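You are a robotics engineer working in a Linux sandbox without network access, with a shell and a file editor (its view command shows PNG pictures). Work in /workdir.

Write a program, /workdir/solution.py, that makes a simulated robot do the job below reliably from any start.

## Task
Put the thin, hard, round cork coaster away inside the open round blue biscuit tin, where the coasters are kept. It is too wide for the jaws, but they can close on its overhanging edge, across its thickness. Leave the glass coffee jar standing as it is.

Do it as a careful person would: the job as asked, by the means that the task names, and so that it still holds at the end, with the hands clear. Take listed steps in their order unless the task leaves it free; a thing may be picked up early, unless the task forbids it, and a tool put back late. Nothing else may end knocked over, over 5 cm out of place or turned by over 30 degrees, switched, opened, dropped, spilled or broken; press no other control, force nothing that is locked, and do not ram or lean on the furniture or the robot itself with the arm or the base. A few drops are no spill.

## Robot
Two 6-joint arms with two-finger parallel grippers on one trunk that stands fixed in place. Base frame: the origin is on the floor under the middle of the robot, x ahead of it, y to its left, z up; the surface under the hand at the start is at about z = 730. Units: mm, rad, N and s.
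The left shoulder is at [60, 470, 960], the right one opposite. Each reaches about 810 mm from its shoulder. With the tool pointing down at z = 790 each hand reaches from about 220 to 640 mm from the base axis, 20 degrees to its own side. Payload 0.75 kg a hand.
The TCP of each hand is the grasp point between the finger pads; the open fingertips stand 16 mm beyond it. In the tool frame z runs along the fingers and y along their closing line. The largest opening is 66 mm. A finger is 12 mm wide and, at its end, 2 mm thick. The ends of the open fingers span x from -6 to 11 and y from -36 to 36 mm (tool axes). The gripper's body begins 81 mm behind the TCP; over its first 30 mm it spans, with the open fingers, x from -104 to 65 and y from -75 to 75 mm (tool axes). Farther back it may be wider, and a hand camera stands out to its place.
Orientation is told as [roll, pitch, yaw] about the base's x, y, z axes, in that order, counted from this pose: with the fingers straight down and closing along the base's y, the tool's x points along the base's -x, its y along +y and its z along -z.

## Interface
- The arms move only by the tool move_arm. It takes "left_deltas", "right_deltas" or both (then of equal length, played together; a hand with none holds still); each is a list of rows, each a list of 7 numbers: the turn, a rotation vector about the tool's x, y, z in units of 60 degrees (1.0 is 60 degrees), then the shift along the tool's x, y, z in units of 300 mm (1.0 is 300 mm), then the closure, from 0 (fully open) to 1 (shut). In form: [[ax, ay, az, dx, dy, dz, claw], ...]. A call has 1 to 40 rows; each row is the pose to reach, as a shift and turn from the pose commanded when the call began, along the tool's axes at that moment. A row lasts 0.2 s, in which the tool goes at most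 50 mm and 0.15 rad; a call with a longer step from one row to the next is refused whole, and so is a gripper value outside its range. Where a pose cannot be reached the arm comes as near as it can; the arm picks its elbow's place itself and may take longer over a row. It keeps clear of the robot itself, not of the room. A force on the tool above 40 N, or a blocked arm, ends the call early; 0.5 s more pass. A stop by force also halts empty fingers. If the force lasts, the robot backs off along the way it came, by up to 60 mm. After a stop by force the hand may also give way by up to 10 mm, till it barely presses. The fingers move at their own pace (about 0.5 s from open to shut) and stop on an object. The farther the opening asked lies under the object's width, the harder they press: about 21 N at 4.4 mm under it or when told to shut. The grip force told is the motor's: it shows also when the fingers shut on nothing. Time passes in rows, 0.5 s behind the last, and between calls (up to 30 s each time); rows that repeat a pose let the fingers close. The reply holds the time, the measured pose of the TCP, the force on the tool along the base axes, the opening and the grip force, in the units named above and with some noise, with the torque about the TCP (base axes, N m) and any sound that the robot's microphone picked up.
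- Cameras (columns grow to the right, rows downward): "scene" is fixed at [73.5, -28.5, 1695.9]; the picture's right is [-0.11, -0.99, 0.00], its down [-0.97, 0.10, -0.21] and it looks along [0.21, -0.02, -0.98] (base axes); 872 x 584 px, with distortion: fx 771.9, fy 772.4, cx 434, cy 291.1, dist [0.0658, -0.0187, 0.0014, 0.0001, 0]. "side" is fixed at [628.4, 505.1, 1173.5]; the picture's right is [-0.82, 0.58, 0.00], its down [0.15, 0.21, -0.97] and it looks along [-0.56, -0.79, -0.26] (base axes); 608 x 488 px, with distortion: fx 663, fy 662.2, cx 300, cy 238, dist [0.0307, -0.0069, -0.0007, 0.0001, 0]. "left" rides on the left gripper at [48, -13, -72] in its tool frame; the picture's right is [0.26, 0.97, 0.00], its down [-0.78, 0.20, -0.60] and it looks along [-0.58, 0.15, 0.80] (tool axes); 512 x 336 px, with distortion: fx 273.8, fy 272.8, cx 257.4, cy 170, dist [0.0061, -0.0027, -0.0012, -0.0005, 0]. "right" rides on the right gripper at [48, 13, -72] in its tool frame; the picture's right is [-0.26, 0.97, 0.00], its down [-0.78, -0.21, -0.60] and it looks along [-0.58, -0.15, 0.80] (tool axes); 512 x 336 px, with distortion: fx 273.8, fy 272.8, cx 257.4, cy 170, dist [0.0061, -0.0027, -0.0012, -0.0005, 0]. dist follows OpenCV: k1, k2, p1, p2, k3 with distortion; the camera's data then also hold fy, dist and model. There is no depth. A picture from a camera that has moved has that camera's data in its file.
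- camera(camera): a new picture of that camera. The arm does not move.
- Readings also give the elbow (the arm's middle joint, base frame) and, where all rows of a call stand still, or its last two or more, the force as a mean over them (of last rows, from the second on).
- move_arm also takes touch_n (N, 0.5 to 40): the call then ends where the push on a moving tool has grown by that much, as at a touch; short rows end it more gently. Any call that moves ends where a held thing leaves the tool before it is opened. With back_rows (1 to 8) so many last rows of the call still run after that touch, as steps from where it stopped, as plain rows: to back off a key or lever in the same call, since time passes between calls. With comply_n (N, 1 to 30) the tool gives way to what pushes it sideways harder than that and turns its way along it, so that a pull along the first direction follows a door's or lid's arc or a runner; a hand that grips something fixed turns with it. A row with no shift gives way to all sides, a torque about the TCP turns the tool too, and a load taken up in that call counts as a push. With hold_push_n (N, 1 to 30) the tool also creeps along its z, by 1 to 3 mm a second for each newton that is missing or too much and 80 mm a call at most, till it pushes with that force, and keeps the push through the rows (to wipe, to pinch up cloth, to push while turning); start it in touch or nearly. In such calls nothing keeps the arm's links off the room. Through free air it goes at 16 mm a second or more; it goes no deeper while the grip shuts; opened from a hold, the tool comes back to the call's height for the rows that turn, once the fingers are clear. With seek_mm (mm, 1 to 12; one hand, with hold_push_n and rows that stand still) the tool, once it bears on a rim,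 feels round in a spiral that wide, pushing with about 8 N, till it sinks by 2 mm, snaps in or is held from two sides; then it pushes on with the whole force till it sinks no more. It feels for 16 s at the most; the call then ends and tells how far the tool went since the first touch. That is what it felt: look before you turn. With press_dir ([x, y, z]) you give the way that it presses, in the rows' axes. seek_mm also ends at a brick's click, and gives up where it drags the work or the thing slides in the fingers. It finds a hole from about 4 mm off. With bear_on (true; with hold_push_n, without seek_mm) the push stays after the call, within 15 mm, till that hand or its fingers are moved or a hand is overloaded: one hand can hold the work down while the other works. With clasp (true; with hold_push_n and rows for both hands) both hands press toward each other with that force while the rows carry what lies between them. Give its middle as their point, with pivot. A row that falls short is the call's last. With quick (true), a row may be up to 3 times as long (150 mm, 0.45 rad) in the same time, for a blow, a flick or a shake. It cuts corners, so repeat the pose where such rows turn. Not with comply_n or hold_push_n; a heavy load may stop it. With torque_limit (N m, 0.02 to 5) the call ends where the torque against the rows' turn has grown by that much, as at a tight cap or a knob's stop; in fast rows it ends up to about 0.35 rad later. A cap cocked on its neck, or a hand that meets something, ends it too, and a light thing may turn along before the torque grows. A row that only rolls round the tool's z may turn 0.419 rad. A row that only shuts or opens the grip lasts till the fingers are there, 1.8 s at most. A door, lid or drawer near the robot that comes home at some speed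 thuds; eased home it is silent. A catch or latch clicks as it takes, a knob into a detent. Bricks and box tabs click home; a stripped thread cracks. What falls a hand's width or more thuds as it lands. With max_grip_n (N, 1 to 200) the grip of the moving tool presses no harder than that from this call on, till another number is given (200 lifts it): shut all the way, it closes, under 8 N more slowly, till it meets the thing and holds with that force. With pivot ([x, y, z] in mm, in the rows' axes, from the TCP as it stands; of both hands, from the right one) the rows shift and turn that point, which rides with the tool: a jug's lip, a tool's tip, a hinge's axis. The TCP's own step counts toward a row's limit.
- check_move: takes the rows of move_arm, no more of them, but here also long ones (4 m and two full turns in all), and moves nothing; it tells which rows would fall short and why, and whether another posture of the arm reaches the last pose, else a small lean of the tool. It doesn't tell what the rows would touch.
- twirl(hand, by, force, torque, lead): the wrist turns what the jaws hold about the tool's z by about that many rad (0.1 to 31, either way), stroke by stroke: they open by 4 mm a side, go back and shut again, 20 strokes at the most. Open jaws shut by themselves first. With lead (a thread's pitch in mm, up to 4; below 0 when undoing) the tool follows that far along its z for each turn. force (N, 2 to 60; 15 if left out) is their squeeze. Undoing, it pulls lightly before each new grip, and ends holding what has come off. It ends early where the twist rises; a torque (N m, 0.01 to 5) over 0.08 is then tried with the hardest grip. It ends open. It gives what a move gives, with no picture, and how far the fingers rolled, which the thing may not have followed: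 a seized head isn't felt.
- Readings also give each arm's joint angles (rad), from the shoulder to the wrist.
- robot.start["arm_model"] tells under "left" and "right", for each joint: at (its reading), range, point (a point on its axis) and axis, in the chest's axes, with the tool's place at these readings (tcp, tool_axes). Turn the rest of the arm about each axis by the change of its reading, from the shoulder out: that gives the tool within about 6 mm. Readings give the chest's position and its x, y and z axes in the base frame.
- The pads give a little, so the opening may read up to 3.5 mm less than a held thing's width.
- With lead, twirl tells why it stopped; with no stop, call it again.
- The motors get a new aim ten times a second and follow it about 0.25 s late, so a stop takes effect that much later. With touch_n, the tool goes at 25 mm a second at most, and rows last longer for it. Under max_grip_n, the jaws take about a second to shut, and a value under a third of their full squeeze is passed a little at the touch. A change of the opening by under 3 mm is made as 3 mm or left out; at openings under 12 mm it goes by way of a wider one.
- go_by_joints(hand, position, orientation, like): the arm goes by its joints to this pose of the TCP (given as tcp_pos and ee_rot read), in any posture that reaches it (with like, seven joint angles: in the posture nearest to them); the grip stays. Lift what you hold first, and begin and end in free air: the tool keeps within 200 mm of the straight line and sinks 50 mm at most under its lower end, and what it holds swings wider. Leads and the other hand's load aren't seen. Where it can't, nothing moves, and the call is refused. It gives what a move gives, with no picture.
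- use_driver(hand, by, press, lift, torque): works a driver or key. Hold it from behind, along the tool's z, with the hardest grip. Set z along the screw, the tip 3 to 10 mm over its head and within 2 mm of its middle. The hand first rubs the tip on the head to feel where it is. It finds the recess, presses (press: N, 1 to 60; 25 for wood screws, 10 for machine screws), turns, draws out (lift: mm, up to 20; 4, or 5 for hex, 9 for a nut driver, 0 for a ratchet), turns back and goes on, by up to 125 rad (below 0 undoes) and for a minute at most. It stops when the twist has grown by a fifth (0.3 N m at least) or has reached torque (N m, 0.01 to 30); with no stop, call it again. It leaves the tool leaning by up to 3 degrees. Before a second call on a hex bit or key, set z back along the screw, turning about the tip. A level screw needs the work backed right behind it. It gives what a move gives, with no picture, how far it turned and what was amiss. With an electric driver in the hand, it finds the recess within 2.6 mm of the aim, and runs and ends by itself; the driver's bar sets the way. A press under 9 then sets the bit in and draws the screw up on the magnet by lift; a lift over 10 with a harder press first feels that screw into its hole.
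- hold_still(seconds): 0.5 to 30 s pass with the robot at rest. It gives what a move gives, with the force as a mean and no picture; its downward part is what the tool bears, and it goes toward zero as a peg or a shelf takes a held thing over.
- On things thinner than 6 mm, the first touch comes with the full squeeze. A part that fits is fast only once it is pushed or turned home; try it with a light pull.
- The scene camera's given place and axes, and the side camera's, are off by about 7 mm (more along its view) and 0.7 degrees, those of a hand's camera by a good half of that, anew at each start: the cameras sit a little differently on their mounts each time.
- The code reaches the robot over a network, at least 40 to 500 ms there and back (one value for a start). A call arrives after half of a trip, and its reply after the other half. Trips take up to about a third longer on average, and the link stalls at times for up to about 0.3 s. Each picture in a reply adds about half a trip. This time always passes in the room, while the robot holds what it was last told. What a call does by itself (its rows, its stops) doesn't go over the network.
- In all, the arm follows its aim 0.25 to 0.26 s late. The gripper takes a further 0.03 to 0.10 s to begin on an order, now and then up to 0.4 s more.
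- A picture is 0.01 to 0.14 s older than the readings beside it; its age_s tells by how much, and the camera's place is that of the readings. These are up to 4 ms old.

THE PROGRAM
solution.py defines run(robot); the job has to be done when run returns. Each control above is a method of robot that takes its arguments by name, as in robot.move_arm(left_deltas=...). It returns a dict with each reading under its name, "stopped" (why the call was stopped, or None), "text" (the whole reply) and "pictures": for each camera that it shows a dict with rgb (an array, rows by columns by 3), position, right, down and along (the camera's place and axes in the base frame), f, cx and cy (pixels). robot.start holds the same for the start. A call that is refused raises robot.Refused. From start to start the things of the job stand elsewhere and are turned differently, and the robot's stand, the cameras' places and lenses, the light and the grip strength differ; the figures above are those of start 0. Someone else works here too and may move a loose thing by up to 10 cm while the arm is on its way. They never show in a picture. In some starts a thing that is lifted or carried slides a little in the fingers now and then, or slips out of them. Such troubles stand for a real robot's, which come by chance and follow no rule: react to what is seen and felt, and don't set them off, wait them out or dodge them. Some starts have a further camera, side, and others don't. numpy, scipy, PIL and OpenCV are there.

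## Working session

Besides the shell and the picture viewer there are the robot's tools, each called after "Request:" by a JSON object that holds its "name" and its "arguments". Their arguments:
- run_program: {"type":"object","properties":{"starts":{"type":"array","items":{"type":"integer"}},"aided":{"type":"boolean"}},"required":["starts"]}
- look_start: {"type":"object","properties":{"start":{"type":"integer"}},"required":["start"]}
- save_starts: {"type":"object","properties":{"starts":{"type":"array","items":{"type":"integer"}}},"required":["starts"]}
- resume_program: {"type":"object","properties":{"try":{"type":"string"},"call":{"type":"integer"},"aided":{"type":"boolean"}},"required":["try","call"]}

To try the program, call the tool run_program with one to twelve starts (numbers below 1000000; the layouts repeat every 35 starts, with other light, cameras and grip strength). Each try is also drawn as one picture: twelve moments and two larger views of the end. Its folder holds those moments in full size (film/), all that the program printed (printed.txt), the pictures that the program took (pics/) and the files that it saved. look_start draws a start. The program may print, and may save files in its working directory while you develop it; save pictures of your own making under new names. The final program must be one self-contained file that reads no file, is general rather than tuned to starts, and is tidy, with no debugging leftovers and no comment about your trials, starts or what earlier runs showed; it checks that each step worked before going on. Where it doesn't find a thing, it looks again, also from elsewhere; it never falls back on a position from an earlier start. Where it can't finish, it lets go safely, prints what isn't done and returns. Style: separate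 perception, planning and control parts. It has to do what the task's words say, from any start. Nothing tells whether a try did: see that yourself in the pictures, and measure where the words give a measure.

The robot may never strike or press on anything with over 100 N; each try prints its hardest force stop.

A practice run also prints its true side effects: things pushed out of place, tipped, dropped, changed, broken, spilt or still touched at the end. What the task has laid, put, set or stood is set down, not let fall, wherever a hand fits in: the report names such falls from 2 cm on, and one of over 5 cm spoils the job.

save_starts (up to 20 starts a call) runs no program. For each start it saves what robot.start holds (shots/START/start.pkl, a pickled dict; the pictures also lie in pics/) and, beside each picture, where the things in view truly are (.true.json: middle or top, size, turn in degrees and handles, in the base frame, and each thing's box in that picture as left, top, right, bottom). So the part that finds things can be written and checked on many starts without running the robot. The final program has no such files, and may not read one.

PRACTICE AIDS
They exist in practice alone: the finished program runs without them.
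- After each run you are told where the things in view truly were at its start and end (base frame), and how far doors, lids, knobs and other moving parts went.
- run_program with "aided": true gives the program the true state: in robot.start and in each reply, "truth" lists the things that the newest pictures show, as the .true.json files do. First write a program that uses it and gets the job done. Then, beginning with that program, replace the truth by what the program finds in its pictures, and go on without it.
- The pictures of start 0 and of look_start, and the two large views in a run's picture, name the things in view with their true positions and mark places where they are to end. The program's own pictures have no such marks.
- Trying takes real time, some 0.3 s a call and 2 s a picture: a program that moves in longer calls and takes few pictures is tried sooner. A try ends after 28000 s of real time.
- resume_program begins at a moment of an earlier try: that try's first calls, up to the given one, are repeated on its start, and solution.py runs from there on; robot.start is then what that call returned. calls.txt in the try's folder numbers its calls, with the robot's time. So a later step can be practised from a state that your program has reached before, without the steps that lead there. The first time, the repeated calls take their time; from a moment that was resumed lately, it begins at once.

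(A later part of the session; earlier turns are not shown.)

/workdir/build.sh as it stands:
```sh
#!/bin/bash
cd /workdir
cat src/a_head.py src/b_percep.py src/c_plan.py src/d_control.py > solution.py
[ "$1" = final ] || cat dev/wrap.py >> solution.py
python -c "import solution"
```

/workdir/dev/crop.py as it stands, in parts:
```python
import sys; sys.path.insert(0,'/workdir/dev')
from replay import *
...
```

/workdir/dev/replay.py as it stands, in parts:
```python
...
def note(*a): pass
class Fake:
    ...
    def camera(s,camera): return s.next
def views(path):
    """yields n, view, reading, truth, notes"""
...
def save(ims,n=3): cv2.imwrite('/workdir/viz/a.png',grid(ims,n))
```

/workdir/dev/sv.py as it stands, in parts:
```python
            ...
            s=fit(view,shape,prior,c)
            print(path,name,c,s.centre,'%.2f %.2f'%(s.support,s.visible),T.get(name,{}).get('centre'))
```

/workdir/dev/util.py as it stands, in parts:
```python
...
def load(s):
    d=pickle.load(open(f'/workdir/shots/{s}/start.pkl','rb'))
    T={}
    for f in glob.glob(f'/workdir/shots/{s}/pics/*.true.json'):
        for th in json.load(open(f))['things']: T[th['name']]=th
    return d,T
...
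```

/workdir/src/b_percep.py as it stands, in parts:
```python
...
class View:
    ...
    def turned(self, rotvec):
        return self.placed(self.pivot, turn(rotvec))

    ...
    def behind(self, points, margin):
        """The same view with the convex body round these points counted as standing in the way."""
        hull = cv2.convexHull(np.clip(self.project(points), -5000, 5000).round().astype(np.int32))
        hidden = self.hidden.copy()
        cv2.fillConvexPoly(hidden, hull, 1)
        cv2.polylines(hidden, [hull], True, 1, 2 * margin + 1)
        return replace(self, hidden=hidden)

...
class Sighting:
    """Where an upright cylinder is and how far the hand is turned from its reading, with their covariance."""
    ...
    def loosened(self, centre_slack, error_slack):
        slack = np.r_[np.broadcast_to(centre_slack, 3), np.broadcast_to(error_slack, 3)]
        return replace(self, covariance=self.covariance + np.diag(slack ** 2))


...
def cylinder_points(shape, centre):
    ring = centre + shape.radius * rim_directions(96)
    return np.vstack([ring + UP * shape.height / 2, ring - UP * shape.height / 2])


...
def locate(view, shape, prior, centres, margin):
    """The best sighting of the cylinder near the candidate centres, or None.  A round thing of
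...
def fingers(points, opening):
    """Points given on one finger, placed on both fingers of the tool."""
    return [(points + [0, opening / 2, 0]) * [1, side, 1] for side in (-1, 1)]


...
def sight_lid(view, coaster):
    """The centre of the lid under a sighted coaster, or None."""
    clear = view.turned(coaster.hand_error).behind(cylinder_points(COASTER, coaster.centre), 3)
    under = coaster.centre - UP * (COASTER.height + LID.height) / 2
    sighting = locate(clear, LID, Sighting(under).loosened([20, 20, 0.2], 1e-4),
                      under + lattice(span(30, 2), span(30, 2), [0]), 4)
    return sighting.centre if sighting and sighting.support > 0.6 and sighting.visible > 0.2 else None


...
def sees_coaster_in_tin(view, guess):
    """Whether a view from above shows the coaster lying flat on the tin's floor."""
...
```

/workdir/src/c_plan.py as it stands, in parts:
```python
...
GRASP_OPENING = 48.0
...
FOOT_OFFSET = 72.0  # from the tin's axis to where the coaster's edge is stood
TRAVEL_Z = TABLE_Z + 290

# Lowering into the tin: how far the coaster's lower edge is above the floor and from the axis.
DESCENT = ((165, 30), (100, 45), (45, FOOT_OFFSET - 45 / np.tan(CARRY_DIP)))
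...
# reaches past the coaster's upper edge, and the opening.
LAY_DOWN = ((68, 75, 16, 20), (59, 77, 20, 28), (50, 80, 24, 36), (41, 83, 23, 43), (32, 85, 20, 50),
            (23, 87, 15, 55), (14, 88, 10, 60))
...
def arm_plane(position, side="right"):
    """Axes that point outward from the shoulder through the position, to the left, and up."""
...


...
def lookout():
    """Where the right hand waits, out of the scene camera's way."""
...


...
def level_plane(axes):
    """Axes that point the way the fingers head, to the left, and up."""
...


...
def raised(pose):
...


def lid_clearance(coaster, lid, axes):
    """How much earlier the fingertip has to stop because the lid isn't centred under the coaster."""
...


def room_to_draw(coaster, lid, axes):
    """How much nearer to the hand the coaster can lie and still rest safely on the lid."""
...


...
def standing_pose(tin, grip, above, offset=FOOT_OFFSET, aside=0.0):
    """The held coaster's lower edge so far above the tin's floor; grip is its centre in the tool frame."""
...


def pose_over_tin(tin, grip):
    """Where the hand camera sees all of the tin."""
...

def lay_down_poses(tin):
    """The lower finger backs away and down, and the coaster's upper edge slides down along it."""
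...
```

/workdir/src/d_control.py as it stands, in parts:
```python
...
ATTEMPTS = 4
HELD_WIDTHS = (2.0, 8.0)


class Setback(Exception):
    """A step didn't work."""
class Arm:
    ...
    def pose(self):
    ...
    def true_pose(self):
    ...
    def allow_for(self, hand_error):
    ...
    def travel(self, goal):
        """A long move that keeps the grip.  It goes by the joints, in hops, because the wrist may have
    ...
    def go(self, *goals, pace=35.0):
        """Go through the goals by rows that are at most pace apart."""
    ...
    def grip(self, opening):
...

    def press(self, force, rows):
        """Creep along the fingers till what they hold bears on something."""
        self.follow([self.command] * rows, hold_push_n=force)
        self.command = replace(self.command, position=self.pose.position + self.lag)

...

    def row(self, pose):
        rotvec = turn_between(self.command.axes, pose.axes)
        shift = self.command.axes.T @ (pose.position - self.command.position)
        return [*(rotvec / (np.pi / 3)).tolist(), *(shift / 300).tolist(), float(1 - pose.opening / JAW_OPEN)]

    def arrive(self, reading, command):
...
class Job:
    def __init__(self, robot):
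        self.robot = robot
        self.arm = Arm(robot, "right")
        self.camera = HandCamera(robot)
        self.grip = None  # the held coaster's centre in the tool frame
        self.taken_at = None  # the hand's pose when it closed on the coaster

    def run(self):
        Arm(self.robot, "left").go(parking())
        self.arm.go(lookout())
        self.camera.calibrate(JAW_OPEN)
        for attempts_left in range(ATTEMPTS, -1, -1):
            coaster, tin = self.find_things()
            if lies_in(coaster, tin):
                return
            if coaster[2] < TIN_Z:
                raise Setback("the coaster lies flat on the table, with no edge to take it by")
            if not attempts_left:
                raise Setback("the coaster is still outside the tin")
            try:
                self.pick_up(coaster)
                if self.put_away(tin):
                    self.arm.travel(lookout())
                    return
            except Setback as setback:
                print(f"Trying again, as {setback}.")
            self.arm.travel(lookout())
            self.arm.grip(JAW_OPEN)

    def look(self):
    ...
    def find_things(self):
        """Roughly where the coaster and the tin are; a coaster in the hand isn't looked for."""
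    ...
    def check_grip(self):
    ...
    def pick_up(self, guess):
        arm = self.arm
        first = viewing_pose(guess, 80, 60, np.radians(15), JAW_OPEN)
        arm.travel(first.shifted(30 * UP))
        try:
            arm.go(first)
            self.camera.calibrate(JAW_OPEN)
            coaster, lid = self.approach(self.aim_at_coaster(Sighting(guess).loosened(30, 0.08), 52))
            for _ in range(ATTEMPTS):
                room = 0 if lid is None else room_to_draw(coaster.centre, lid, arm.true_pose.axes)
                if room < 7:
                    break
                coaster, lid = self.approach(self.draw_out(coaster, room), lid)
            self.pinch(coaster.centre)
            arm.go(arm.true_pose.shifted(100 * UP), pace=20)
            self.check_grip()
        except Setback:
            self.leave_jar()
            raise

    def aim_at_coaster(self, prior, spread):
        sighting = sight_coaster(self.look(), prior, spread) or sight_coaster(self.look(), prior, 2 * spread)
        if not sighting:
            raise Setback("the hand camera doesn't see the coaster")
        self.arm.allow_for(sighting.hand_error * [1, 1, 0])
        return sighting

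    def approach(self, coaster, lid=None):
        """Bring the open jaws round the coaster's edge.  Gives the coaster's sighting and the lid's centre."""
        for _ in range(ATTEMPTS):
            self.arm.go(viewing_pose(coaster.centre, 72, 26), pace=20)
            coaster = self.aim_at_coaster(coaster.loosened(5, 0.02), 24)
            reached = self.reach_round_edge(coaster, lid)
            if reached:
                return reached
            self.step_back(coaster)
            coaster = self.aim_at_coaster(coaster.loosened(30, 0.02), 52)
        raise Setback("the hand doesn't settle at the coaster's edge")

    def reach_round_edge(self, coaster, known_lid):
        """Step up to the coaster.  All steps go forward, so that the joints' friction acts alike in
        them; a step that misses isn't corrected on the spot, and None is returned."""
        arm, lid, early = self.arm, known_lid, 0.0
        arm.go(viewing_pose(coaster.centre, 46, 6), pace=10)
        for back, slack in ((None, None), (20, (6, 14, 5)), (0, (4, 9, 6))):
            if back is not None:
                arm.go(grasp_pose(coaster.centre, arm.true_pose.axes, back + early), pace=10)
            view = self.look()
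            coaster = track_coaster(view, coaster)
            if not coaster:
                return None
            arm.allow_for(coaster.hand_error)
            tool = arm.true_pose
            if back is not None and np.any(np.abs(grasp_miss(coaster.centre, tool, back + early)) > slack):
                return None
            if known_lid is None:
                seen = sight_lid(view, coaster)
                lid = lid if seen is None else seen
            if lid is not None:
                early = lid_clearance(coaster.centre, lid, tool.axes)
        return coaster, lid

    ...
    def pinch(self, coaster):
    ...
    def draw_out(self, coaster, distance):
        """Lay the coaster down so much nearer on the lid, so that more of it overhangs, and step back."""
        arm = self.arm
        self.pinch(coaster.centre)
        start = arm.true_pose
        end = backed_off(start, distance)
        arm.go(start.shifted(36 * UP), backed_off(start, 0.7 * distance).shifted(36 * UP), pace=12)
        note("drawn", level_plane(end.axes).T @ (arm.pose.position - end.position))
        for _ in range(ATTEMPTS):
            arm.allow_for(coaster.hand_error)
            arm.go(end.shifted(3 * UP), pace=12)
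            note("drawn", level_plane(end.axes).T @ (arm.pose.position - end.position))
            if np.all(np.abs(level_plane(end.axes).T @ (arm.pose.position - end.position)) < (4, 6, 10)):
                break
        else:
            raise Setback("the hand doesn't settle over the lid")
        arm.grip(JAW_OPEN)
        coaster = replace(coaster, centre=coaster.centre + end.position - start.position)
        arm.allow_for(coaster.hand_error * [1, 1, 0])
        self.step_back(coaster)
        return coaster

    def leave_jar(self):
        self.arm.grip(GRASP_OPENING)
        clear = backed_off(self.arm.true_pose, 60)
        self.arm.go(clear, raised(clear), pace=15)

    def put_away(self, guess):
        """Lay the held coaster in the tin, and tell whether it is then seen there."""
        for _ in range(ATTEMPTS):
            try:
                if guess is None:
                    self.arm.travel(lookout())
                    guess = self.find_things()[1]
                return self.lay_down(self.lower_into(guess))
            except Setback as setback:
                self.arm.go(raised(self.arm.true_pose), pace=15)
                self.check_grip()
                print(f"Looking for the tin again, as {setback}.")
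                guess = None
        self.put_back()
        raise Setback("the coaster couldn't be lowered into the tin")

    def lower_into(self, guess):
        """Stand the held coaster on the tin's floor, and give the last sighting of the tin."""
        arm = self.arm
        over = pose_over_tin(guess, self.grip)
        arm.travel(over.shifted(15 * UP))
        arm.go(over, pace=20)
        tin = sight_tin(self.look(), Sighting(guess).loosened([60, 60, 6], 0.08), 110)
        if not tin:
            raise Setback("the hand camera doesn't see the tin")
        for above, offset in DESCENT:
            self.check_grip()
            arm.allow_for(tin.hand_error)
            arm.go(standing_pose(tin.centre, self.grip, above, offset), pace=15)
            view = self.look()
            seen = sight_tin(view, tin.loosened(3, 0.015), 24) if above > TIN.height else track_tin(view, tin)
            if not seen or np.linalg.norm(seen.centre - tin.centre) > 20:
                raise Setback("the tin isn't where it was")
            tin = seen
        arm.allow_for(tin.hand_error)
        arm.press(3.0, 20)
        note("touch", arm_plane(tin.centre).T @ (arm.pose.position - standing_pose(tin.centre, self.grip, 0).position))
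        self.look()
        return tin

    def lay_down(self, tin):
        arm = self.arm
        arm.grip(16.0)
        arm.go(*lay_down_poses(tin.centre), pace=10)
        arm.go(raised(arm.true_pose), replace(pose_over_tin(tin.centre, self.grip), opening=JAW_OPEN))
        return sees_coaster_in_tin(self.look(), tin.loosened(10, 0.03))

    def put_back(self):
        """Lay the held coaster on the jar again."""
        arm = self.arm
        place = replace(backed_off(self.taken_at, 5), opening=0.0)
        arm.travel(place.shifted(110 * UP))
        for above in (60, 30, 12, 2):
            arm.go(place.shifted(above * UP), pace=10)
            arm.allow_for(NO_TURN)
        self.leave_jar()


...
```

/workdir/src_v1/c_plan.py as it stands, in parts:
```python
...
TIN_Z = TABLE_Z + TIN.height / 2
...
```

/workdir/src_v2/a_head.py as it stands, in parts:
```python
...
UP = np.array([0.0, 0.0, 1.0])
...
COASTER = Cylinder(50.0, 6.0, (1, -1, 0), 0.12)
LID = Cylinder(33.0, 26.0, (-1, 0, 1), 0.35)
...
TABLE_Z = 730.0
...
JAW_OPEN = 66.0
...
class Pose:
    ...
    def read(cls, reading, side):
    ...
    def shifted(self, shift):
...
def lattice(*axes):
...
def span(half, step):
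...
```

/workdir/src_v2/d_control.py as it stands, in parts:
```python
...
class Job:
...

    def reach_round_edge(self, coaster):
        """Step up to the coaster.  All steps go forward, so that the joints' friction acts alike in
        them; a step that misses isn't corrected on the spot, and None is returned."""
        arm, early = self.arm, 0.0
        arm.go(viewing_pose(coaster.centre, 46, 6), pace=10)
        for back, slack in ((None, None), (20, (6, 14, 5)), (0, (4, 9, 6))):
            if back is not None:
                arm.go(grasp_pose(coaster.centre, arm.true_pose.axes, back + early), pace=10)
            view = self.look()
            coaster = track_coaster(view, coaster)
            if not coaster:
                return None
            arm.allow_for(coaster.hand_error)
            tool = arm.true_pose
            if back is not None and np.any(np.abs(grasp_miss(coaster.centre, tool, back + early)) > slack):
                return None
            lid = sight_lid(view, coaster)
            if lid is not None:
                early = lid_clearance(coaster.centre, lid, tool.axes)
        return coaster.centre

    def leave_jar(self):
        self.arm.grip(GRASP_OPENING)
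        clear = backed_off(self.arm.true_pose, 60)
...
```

```bash
cd /workdir && cat > dev/touch.py <<'EOF'
import sys,pickle,numpy as np
for path in sys.argv[1:]:
    L=[e for e in pickle.load(open(path+'/log.pkl','rb')) if e[0]=='call']
    ks=[i for i,e in enumerate(L) if 'hold_push_n' in e[2] or 'touch_n' in e[2]]
    if not ks: print(path,'none'); continue
    print('==',path)
    for i in range(ks[0]-2,min(ks[-1]+4,len(L))):
        r=L[i][3]
        if 'right_tcp_pos' not in r: continue
        c=[t for t in r.get('truth') or [] if t['name']=='coaster']
        foot='' if not c else 'foot %.0f tilt %s'%(c[0]['foot_top_z'][0]-734,c[0]['tilt'])
        extra=[l for l in r['text'].split('\n') if not l.startswith(('left','right_','chest','clock','right joints'))]
        print(i,{k:v for k,v in L[i][2].items() if k!='right_deltas'},'t',r['clock'],'z',r['right_tcp_pos'][2],'F',r['right_ft_force'],'w',r['right_width'],foot,' '.join(extra)[:200])
EOF
python dev/touch.py runs/020_*
```

```text
== runs/020_start102
46 {} t 73.3 z 852.4 F [3.3, 2.1, 6.4] w 4.8 foot 26 tilt 77 
48 {'hold_push_n': 3.0} t 79.0 z 822.4 F [-3.5, -1.1, 4.6] w 4.8 foot -5 tilt 77 
50 {} t 81.2 z 821.9 F [-3.4, -0.8, 5.2] w 15.7 foot -18 tilt 78 
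51 {} t 85.4 z 756.5 F [13.8, 3.6, -2.9] w 59.8 foot 0 tilt 0 
== runs/020_start107
46 {} t 66.3 z 853.6 F [2.4, -0.6, 6.7] w 5.0 foot 21 tilt 76 
48 {'hold_push_n': 3.0} t 71.6 z 830.0 F [1.3, 0.7, 7.1] w 5.0 foot -3 tilt 76 
50 {} t 73.4 z 829.3 F [-4.8, -1.9, 3.2] w 15.8 foot -18 tilt 77 
51 {} t 77.4 z 758.5 F [6.9, 2.3, -3.3] w 60.1 foot 0 tilt 0 
== runs/020_start3
45 {} t 61.1 z 849.1 F [-10.3, -10.9, 2.6] w 4.8 foot 18 tilt 77 
47 {'hold_push_n': 3.0} t 66.2 z 812.0 F [-10.9, -11.0, 5.1] w 4.8 foot -19 tilt 77 
49 {} t 68.6 z 812.0 F [2.1, 3.2, 1.5] w 15.9 foot -18 tilt 73 
50 {} t 72.8 z 755.7 F [13.7, 13.8, -1.6] w 60.3 foot 0 tilt 0 
```

```bash
cd /workdir && sed -i "s/%(c\[0\]\['foot_top_z'\]\[0\]-734,/%(c[0]['centre'][2]-50*np.sin(np.radians(c[0]['tilt']))-3*np.cos(np.radians(c[0]['tilt']))-734,/" dev/touch.py && cat > dev/exp_touch.py <<'EOF'
import numpy as np
def show(tag, r, robot):
    t = robot.camera(camera="right").get("truth") or []
    c = [x for x in t if x["name"] == "coaster"]
    foot = "" if not c else "foot %.0f tilt %s" % (c[0]["centre"][2] - 50 * np.sin(np.radians(c[0]["tilt"])) - 3 * np.cos(np.radians(c[0]["tilt"])) - 734, c[0]["tilt"])
    print(tag, r["clock"], r["right_tcp_pos"], r["right_ft_force"], foot, r["stopped"])
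def run(robot):
    show("start", robot.start, robot)
    for k in range(3):
        r = robot.move_arm(right_deltas=[[0, 0, 0, 0, 0, d / 300, 1] for d in np.arange(4, 61, 4.0)], touch_n=6)
        show("touch", r, robot)
EOF
cp dev/exp_touch.py solution.py
```

```text
(no output)
```

Request:
{"name": "resume_program", "arguments": {"try": "020_start102", "call": 46, "aided": true}}

```text
start 102: the program ran to its end; ended at 82 s after 7 calls; force stops 0; side effects: coaster is still touched; picture: runs/021_start102/film.png
truly, at the start (base frame, mm): coaster middle [350.0, 40.0, 899.0], turned -90.0 degrees; biscuit tin middle [429.0, -359.0, 772.0], turned 105.0 degrees; lid middle [350.0, 40.0, 883.0], turned -90.0 degrees; coffee jar middle [350.0, 40.0, 811.0], turned -90.0 degrees; kettle switch middle [676.0, -336.0, 929.0], turned to -0.0 degrees (shut 0.0, open 14.0); kettle lid middle [690.0, -246.0, 924.0], turned to -0.0 degrees (shut 0.0, open 82.0); cup middle [564.0, -57.0, 767.0], turned -86.0 degrees; saucer middle [563.0, -40.0, 741.0], turned -90.0 degrees; electric kettle middle [685.0, -280.0, 831.0], turned -99.0 degrees; silver sachet middle [537.0, 198.0, 733.0]
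truly, at the end (base frame, mm): coaster middle [482.0, -336.0, 785.0], turned -100.0 degrees; biscuit tin middle [429.0, -359.0, 772.0], turned 105.0 degrees; electric kettle middle [685.0, -280.0, 831.0], turned -99.0 degrees; kettle switch middle [676.0, -336.0, 929.0], turned to -0.0 degrees (shut 0.0, open 14.0); kettle lid middle [690.0, -246.0, 924.0], turned to -0.0 degrees (shut 0.0, open 82.0); cup middle [564.0, -57.0, 767.0], turned -86.0 degrees; saucer middle [563.0, -40.0, 741.0], turned -90.0 degrees; car leaflet middle [559.0, -702.0, 729.0], its own corners [[696.0, -583.0, 729.0], [401.0, -612.0, 729.0], [422.0, -821.0, 729.0], [717.0, -792.0, 730.0]], 100% lying open; coffee jar middle [350.0, 40.0, 811.0], turned -90.0 degrees; lid middle [350.0, 40.0, 883.0], turned -90.0 degrees; matt fork middle [805.0, -45.0, 806.0], turned -51.0 degrees; wooden cutlery holder middle [788.0, -31.0, 776.0], turned -91.0 degrees; matt spoon middle [797.0, -43.0, 805.0], turned -35.0 degrees; matt spoon middle [800.0, -36.0, 802.0], turned -41.0 degrees
truly, parts that move: kettle switch turns from 0 (shut) to 14 (open) degrees: -0 at the start, -0 to -0 on the way, -0 at the end; kettle lid turns from 0 (shut) to 82 (open) degrees: -0 at the start, -0 to -0 on the way, -0 at the end
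start 73.3 [473.9, -346.1, 852.5] [3.5, 1.3, 6.3] foot 41 tilt 77 None
touch 76.8 [474.8, -346.5, 818.9] [-4.4, -0.4, -3.8] foot 7 tilt 78 stopped in row 9 (right hand): the force on the tool changed by as much as was asked; the commanded pose now lies on the row's line, as far along as the tool got
touch 79.2 [475.5, -346.6, 815.4] [-0.7, 0.7, -3.8] foot 3 tilt 78 stopped in row 4 (right hand): the force on the tool changed by as much as was asked; the commanded pose now lies on the row's line, as far along as the tool got
touch 81.6 [476.9, -346.1, 813.4] [1.9, 1.2, -3.6] foot 1 tilt 78 stopped in row 4 (right hand): the force on the tool changed by as much as was asked; the commanded pose now lies on the row's line, as far along as the tool got
```

Request:
{"name": "resume_program", "arguments": {"try": "020_start3", "call": 45, "aided": true}}

```text
start 3: the program ran to its end; ended at 68 s after 7 calls; force stops 0; side effects: coaster is still touched; picture: runs/022_start3/film.png
truly, at the start (base frame, mm): coaster middle [450.0, 134.0, 899.0], turned -90.0 degrees; biscuit tin middle [383.0, -148.0, 772.0], turned 159.0 degrees; lid middle [450.0, 134.0, 883.0], turned -90.0 degrees; coffee jar middle [450.0, 134.0, 811.0], turned -90.0 degrees; cup middle [664.0, 37.0, 767.0], turned -86.0 degrees; saucer middle [663.0, 54.0, 741.0], turned -90.0 degrees; kettle switch middle [776.0, -242.0, 929.0], turned to -0.0 degrees (shut 0.0, open 14.0); kettle lid middle [790.0, -152.0, 924.0], turned to -0.0 degrees (shut 0.0, open 82.0); silver sachet middle [637.0, 398.0, 733.0]
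truly, at the end (base frame, mm): coaster middle [427.0, -109.0, 783.0], turned -64.0 degrees; biscuit tin middle [383.0, -148.0, 772.0], turned 159.0 degrees; coffee jar middle [450.0, 134.0, 811.0], turned -90.0 degrees; lid middle [450.0, 134.0, 883.0], turned -90.0 degrees; cup middle [664.0, 37.0, 767.0], turned -86.0 degrees; saucer middle [663.0, 54.0, 741.0], turned -90.0 degrees; electric kettle middle [785.0, -186.0, 831.0], turned -99.0 degrees; kettle lid middle [790.0, -152.0, 924.0], turned to -0.0 degrees (shut 0.0, open 82.0); kettle switch middle [776.0, -242.0, 929.0], turned to -0.0 degrees (shut 0.0, open 14.0)
truly, parts that move: kettle switch turns from 0 (shut) to 14 (open) degrees: -0 at the start, -0 to -0 on the way, -0 at the end; kettle lid turns from 0 (shut) to 82 (open) degrees: -0 at the start, -0 to -0 on the way, -0 at the end
start 61.1 [417.6, -123.5, 849.0] [-10.7, -9.1, 2.1] foot 37 tilt 77 None
touch 64.5 [424.3, -116.3, 811.9] [-4.3, -3.4, 0.1] foot -1 tilt 78 stopped in row 12 (right hand): the force on the tool changed by as much as was asked; the commanded pose now lies on the row's line, as far along as the tool got
touch 66.2 [424.3, -116.2, 811.9] [-5.9, -6.3, -1.4] foot -0 tilt 77 stopped in row 3 (right hand): the force on the tool changed by as much as was asked; the commanded pose now lies on the row's line, as far along as the tool got
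touch 68.0 [424.5, -115.9, 811.9] [-5.0, -4.4, -1.1] foot -0 tilt 77 stopped in row 3 (right hand): the force on the tool changed by as much as was asked; the commanded pose now lies on the row's line, as far along as the tool got
```

```bash
cd /workdir && python - <<'EOF'
p='src/c_plan.py'; s=open(p).read()
s=s.replace('''LAY_DOWN = ((68, 75, 16, 20), (59, 77, 20, 28), (50, 80, 24, 36), (41, 83, 23, 43), (32, 85, 20, 50),''',
            '''LAY_DOWN = ((68, 75, 30, 20), (59, 77, 30, 28), (50, 80, 28, 36), (41, 83, 25, 43), (32, 85, 20, 50),''')
s=s.replace('''TRAVEL_Z = TABLE_Z + 290
''','''TRAVEL_Z = TABLE_Z + 290
LOWEST_GRASP_Z = TABLE_Z + 130  # lower down, the hand doesn't fit level beside the coaster
''')
open(p,'w').write(s)

p='src/d_control.py'; s=open(p).read()
s=s.replace('''HELD_WIDTHS = (2.0, 8.0)
''','''HELD_WIDTHS = (2.0, 8.0)
TOUCH_FORCE = 12.0  # N; more than the joints' friction changes by in a steady move
''')
i=s.index("    def press("); j=s.index("    def row(")
s=s[:i]+'''    def feel_towards(self, position):
        """Go straight to the position, or till the hand meets something; tell whether it did."""
        start = self.command
        way = position + self.lag - start.position
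        self.reading = self.send([start.shifted(share * way) for share in np.linspace(0, 1, 11)[1:]], touch_n=TOUCH_FORCE)
        touched = bool(self.reading["stopped"])
        self.command = start.shifted(way * (way @ (self.pose.position - start.position) / (way @ way) if touched else 1))
        return touched

    def follow(self, poses):
        for first in range(0, len(poses), 40):
            part = poses[first:first + 40]
            self.arrive(self.send(part), part[-1])

    def send(self, poses, **options):
        try:
            return self.robot.move_arm(**{f"{self.side}_deltas": [self.row(pose) for pose in poses]}, **options)
        except self.robot.Refused as refusal:
            raise Setback(f"a move was refused: {refusal}") from refusal

'''+s[j:]
s=s.replace('''        arm.allow_for(tin.hand_error)
        arm.press(3.0, 20)
        note("touch", arm_plane(tin.centre).T @ (arm.pose.position - standing_pose(tin.centre, self.grip, 0).position))
        self.look()
        return tin
''','''        self.check_grip()
        arm.allow_for(tin.hand_error)
        return tin

    def stand_on_floor(self, tin):
        """Feel for the tin's floor, since the coaster may have slid outward in the fingers."""
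        arm = self.arm
        for _ in range(2):
            height = arm.pose.position[2]
            if not arm.feel_towards(standing_pose(tin.centre, self.grip, -4).position) or height - arm.pose.position[2] < 4:
                break
''')
s=s.replace('''        """Stand the held coaster on the tin's floor, and give the last sighting of the tin."""''','''        """Bring the held coaster to just above the tin's floor, and give the last sighting of the tin."""''')
s=s.replace('''            self.pinch(coaster.centre)
            arm.go(arm.true_pose.shifted(100 * UP), pace=20)
            self.check_grip()
''','''            self.pinch(coaster.centre)
''')
s=s.replace('''            try:
                if guess is None:
                    self.arm.travel(lookout())
                    guess = self.find_things()[1]
                return self.lay_down(self.lower_into(guess))
            except Setback as setback:
                self.arm.go(raised(self.arm.true_pose), pace=15)
                self.check_grip()
                print(f"Looking for the tin again, as {setback}.")
                guess = None
        self.put_back()
        raise Setback("the coaster couldn't be lowered into the tin")
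''','''            try:
                self.rise()
                if guess is None:
                    self.arm.travel(lookout())
                    guess = self.find_things()[1]
                tin = self.lower_into(guess)
                self.stand_on_floor(tin)
                break
            except Setback as setback:
                self.rise()
                self.check_grip()
                print(f"Looking for the tin again, as {setback}.")
                guess = None
        else:
            self.put_back()
            raise Setback("the coaster couldn't be lowered into the tin")
        try:
            self.arm.grip(LAY_DOWN[0][-1])
            self.arm.go(*lay_down_poses(tin.centre), pace=10)
        finally:
            self.rise()
        self.arm.go(replace(pose_over_tin(tin.centre, self.grip), opening=JAW_OPEN))
        return sees_coaster_in_tin(self.look(), tin.loosened(10, 0.03))

    def rise(self):
        self.arm.go(raised(self.arm.true_pose), pace=25)
''')
i=s.index("    def lay_down("); j=s.index("    def put_back(")
s=s[:i]+s[j:]
s=s.replace('''        self.arm.grip(GRASP_OPENING)
        clear =''','''        if self.arm.pose.opening > HELD_WIDTHS[0]:
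            self.arm.grip(JAW_OPEN)
        clear =''')
s=s.replace('''            if coaster[2] < TIN_Z:
                raise Setback("the coaster lies flat on the table, with no edge to take it by")''','''            if coaster[2] < LOWEST_GRASP_Z:
                raise Setback("the coaster lies low, with no overhanging edge to take it by")''')
s=s.replace('''        note("drawn", level_plane(end.axes).T @ (arm.pose.position - end.position))
        for _''','''        for _''').replace('''            note("drawn", level_plane(end.axes).T @ (arm.pose.position - end.position))
''','')
open(p,'w').write(s)
EOF
./build.sh && python - <<'EOF'
import sys; sys.path.insert(0,'/workdir/dev')
from replay import *
np.set_printoptions(precision=1, suppress=True, linewidth=220)
ims=[]
for p in ['020_start102','020_start107','020_start3']:
    V=views('runs/'+p)
    for k in V:
        cs=[n[1] for n in V[k]['notes'] if n[0]=='coaster' and n[1]]
        if not cs or k<14: continue
        c=Sighting(**cs[-1]); v=V[k]['view']
        clear = v.turned(c.hand_error).behind(cylinder_points(COASTER, c.centre), 3)
        under = c.centre - UP * (COASTER.height + LID.height) / 2
        s = locate(clear, LID, Sighting(under).loosened([20, 20, 0.2], 1e-4), under + lattice(span(30, 2), span(30, 2), [0]), 4)
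        T=V[k]['truth']; true=np.array(T['lid']['centre'])-T['coaster']['centre']
        print(p,k,None if s is None else ((s.centre-c.centre-true)[:2],'%.2f %.2f'%(s.support,s.visible)), true[:2])
        if p!='020_start107' and k>26: ims.append(show(v,[(COASTER,c.centre,c.hand_error)]+([(LID,s.centre,c.hand_error)] if s else []),f'{p} {k}'))
save(ims,4)
EOF
```

```text
020_start102 14 (array([ 0.3, -1. ]), '0.83 0.43') [0. 0.]
020_start102 16 (array([ 0.2, -0.4]), '0.83 0.48') [0. 0.]
020_start102 18 (array([-0.1, -0.2]), '0.83 0.44') [0. 0.]
020_start102 20 (array([-0.1,  0.1]), '0.85 0.29') [0. 0.]
020_start102 28 (array([1. , 0.4]), '0.57 0.33') [10. 21.]
020_start102 30 (array([ 1.5, -0.3]), '0.79 0.38') [10. 21.]
020_start102 32 (array([-1.4,  1.2]), '0.75 0.20') [10. 21.]
020_start102 34 (array([-20. , -25.2]), '0.15 0.29') [10. 21.]
020_start107 14 (array([ 0.5, -0.9]), '0.75 0.44') [0. 0.]
020_start107 16 (array([ 0.5, -0.6]), '0.70 0.48') [0. 0.]
020_start107 18 (array([ 0.3, -0.4]), '0.81 0.39') [0. 0.]
020_start107 20 (array([ 0.1, -0.2]), '0.81 0.30') [0. 0.]
020_start107 28 (array([1.1, 0.6]), '0.57 0.34') [10. 21.]
020_start107 30 (array([ 1.1, -0.1]), '0.75 0.38') [10. 21.]
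020_start107 32 (array([0.1, 0.4]), '0.73 0.23') [10. 21.]
020_start107 34 None [10. 21.]
020_start3 14 (array([-0.3,  0.1]), '0.78 0.42') [0. 0.]
020_start3 16 (array([0.4, 0.3]), '0.94 0.49') [0. 0.]
020_start3 18 (array([-0.5,  0.2]), '0.78 0.42') [0. 0.]
020_start3 20 (array([-0.2,  0.1]), '0.73 0.30') [0. 0.]
020_start3 27 (array([ 0.9, -1.2]), '0.92 0.24') [11. 19.]
020_start3 29 (array([ 0.5, -0. ]), '0.82 0.39') [11. 19.]
020_start3 31 (array([ 0.4, -0.1]), '0.93 0.25') [11. 19.]
020_start3 33 None [11. 19.]
```

View /workdir/viz/a.png

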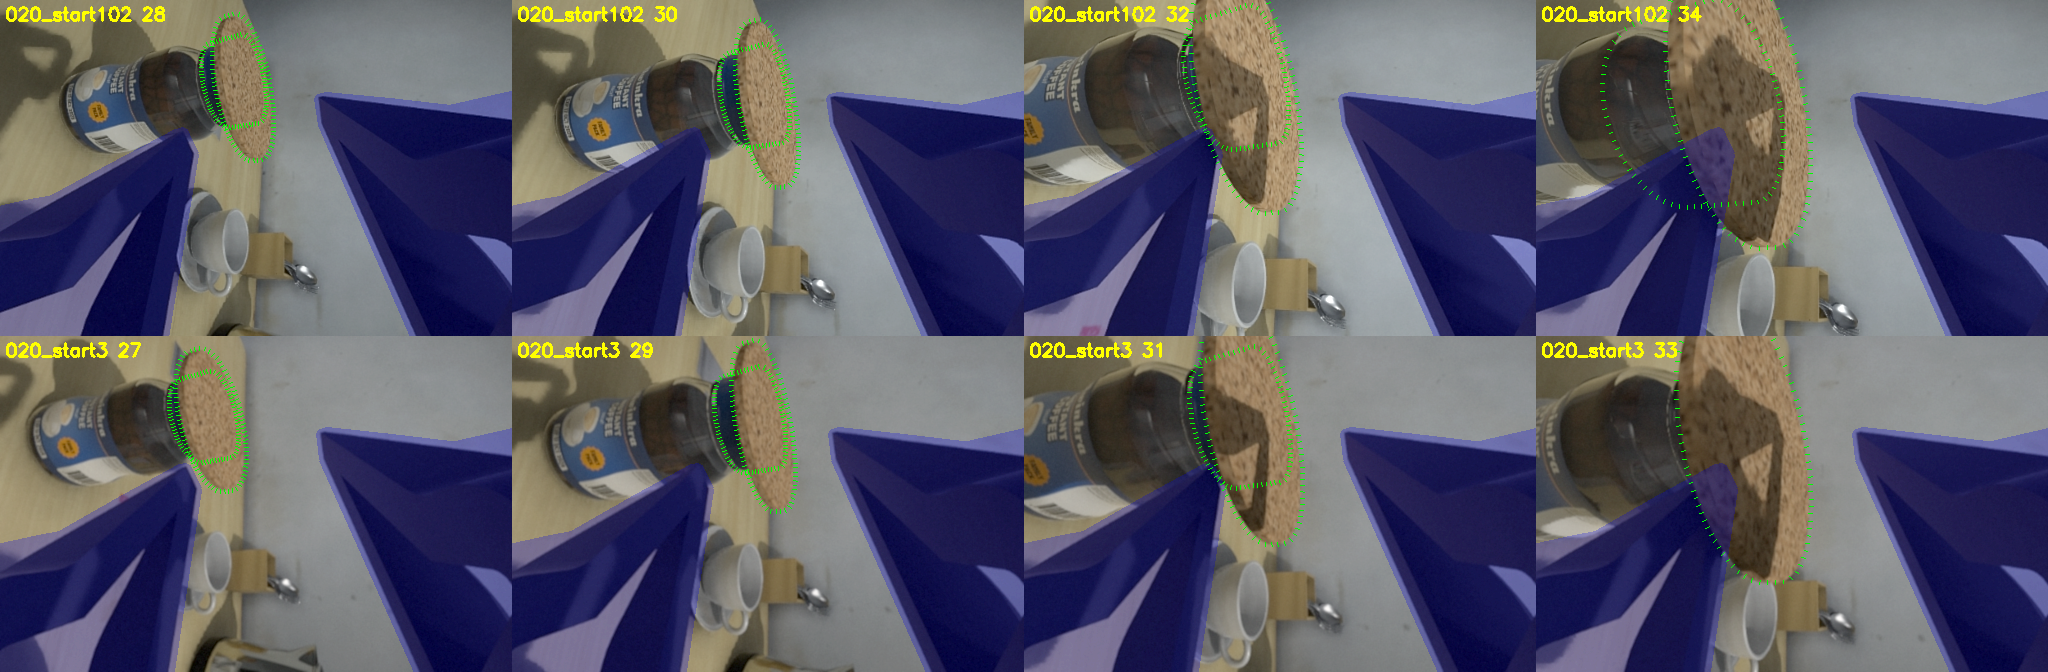

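```bash
cd /workdir && python - <<'EOF'
p='src/d_control.py'; s=open(p).read()
s=s.replace('''    def reach_round_edge(self, coaster, known_lid):''','''    def reach_round_edge(self, coaster, lid):''')
s=s.replace('''        arm, lid, early = self.arm, known_lid, 0.0
''','''        arm, early = self.arm, 0.0
''')
s=s.replace('''            if known_lid is None:
                seen = sight_lid(view, coaster)
                lid = lid if seen is None else seen
''','''            seen = sight_lid(view, coaster)
            lid = lid if seen is None else seen
''')
s=s.replace('''            coaster = self.aim_at_coaster(coaster.loosened(30, 0.02), 52)
''','''            coaster, lid = self.aim_at_coaster(coaster.loosened(30, 0.02), 52), None
''')
open(p,'w').write(s)
EOF
./build.sh; cat > dev/lid.py <<'EOF'
import sys; sys.path.insert(0,'/workdir/dev')
from replay import *
from multiprocessing import Pool
def one(p):
    V=views(p); out=[]
    for k in V:
        cs=[n[1] for n in V[k]['notes'] if n[0]=='coaster' and n[1]]
        if not cs or V[k]['reading']['right_tcp_pos'][2]>928: continue
        c=Sighting(**cs[-1]); v=V[k]['view']
        clear = v.turned(c.hand_error).behind(cylinder_points(COASTER, c.centre), 3)
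        under = c.centre - UP * (COASTER.height + LID.height) / 2
        s = locate(clear, LID, Sighting(under).loosened([20, 20, 0.2], 1e-4), under + lattice(span(30, 2), span(30, 2), [0]), 4)
        T=V[k]['truth']; true=np.array(T['lid']['centre'])-T['coaster']['centre']
        out.append('none' if s is None else '%.1f(%.2f,%.2f)'%(np.linalg.norm((s.centre-c.centre-true)[:2]),s.support,s.visible))
    return p[5:]+' '+' '.join(out)
with Pool(6) as P: print('\n'.join(P.map(one,sys.argv[1:])))
EOF
python dev/lid.py runs/016_* runs/017_* runs/018_* runs/019_*
```

```text
016_start1 0.9(0.66,0.42) 1.0(0.63,0.46) 0.6(0.80,0.40) 0.3(0.85,0.29)
016_start16 1.0(0.75,0.44) 0.8(0.77,0.47) 2.7(0.66,0.36) 0.4(0.80,0.31)
016_start17 0.5(0.72,0.49) 0.7(0.80,0.37) 0.3(0.84,0.31)
016_start5 0.8(0.73,0.48) 0.4(0.76,0.37) 0.2(0.71,0.31)
017_start19 1.6(0.48,0.48) 0.5(0.69,0.34) 0.4(0.73,0.31)
017_start20 0.4(0.94,0.49) 0.9(0.61,0.36) 0.2(0.81,0.29)
017_start21 1.2(0.65,0.49) 1.2(0.57,0.38) 0.2(0.76,0.31)
017_start22 0.7(0.80,0.44) 1.1(0.80,0.47) 0.9(0.77,0.38) 0.5(0.87,0.29)
017_start23 0.7(0.88,0.47) 0.1(0.83,0.36) 0.3(0.73,0.30)
017_start24 0.6(0.94,0.49) 0.2(0.86,0.41) 0.5(0.73,0.32)
017_start25 0.3(0.95,0.48) 0.2(0.82,0.36) 0.2(0.80,0.28)
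017_start26 1.1(0.75,0.47) 0.8(0.70,0.38) 0.0(0.84,0.28)
018_start27 1.2(0.68,0.49) 0.3(0.61,0.39) 3.2(0.60,0.33)
018_start28 0.7(0.70,0.48) 0.8(0.75,0.38) 0.7(0.86,0.31)
018_start29 1.2(0.64,0.47) 3.1(0.65,0.34) 0.4(0.73,0.30)
018_start30 0.8(0.74,0.48) 0.5(0.76,0.39) 0.2(0.83,0.29)
018_start31 0.5(0.87,0.49) 0.6(0.80,0.38) 0.4(0.77,0.29)
018_start32 0.3(0.91,0.47) 0.6(0.81,0.46) 0.2(0.78,0.31)
018_start33 1.3(0.72,0.47) 0.8(0.66,0.44) 0.3(0.83,0.30)
018_start69 0.4(0.82,0.47) 0.4(0.75,0.34) 0.6(0.66,0.28)
019_start100 0.8(0.68,0.49) 0.5(0.78,0.42) 0.3(0.80,0.32)
019_start101 0.7(0.69,0.49) 0.2(0.86,0.40) 0.3(0.81,0.29)
019_start102 0.4(0.83,0.48) 0.1(0.88,0.41) 0.0(0.85,0.29)
019_start103 1.0(0.70,0.48) 0.6(0.80,0.37) 0.5(0.85,0.30)
019_start105 1.0(0.72,0.47) 0.7(0.79,0.42) 0.3(0.71,0.33)
019_start106 0.7(0.69,0.44) 1.1(0.69,0.49) 0.9(0.79,0.39) 0.8(0.88,0.31)
019_start107 0.8(0.68,0.48) 0.4(0.80,0.40) 0.1(0.83,0.29)
019_start108 0.7(0.91,0.47) 0.1(0.78,0.36) 0.7(0.76,0.31)
019_start109 2.1(0.58,0.48) 0.3(0.79,0.41) 0.1(0.75,0.30)
019_start110 0.9(0.71,0.47) 0.2(0.92,0.40) 0.3(0.78,0.32)
019_start111 0.4(0.94,0.49) 0.3(0.81,0.42) 0.4(0.78,0.31)
019_start112 0.4(0.91,0.47) 0.4(0.75,0.42) 0.3(0.76,0.31)
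```

```bash
cd /workdir && python - <<'EOF'
p='src/b_percep.py'; s=open(p).read()
s=s.replace("return sighting.centre if sighting and sighting.support > 0.6 and sighting.visible > 0.2 else None","return sighting.centre if sighting and sighting.support > 0.5 and sighting.visible > 0.25 else None")
open(p,'w').write(s)
p='src/d_control.py'; s=open(p).read()
s=s.replace('''        self.taken_at = None  # the hand's pose when it closed on the coaster
''','''        self.taken_at = None  # the hand's pose when it closed on the coaster
        self.lids = []  # where the lid was seen, since the jar was last lost from view
''')
s=s.replace('''            coaster, lid = self.approach(self.aim_at_coaster(Sighting(guess).loosened(30, 0.08), 52))
            for _ in range(ATTEMPTS):
                room = 0 if lid is None else room_to_draw(coaster.centre, lid, arm.true_pose.axes)
                if room < 7:
                    break
                coaster, lid = self.approach(self.draw_out(coaster, room), lid)
''','''            self.lids = []
            coaster = self.approach(self.aim_at_coaster(Sighting(guess).loosened(30, 0.08), 52))
            for _ in range(ATTEMPTS):
                room = room_to_draw(coaster.centre, np.median(self.lids, 0), arm.true_pose.axes) if self.lids else 0
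                if room < 7:
                    break
                coaster = self.approach(self.draw_out(coaster, room))
''')
s=s.replace('''    def approach(self, coaster, lid=None):
        """Bring the open jaws round the coaster's edge.  Gives the coaster's sighting and the lid's centre."""''','''    def approach(self, coaster):
        """Bring the open jaws round the coaster's edge, and give its last sighting."""''')
s=s.replace("self.reach_round_edge(coaster, lid)","self.reach_round_edge(coaster)").replace("def reach_round_edge(self, coaster, lid):","def reach_round_edge(self, coaster):")
s=s.replace('''            coaster, lid = self.aim_at_coaster(coaster.loosened(30, 0.02), 52), None
''','''            self.lids = []
            coaster = self.aim_at_coaster(coaster.loosened(30, 0.02), 52)
''')
s=s.replace('''            seen = sight_lid(view, coaster)
            lid = lid if seen is None else seen
            if lid is not None:
                early = lid_clearance(coaster.centre, lid, tool.axes)
        return coaster, lid
''','''            lid = sight_lid(view, coaster)
            if lid is not None:
                self.lids.append(lid)
            if self.lids:
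                early = lid_clearance(coaster.centre, np.median(self.lids, 0), tool.axes)
        return coaster
''')
open(p,'w').write(s)
EOF
./build.sh
```

```text
(no output)
```

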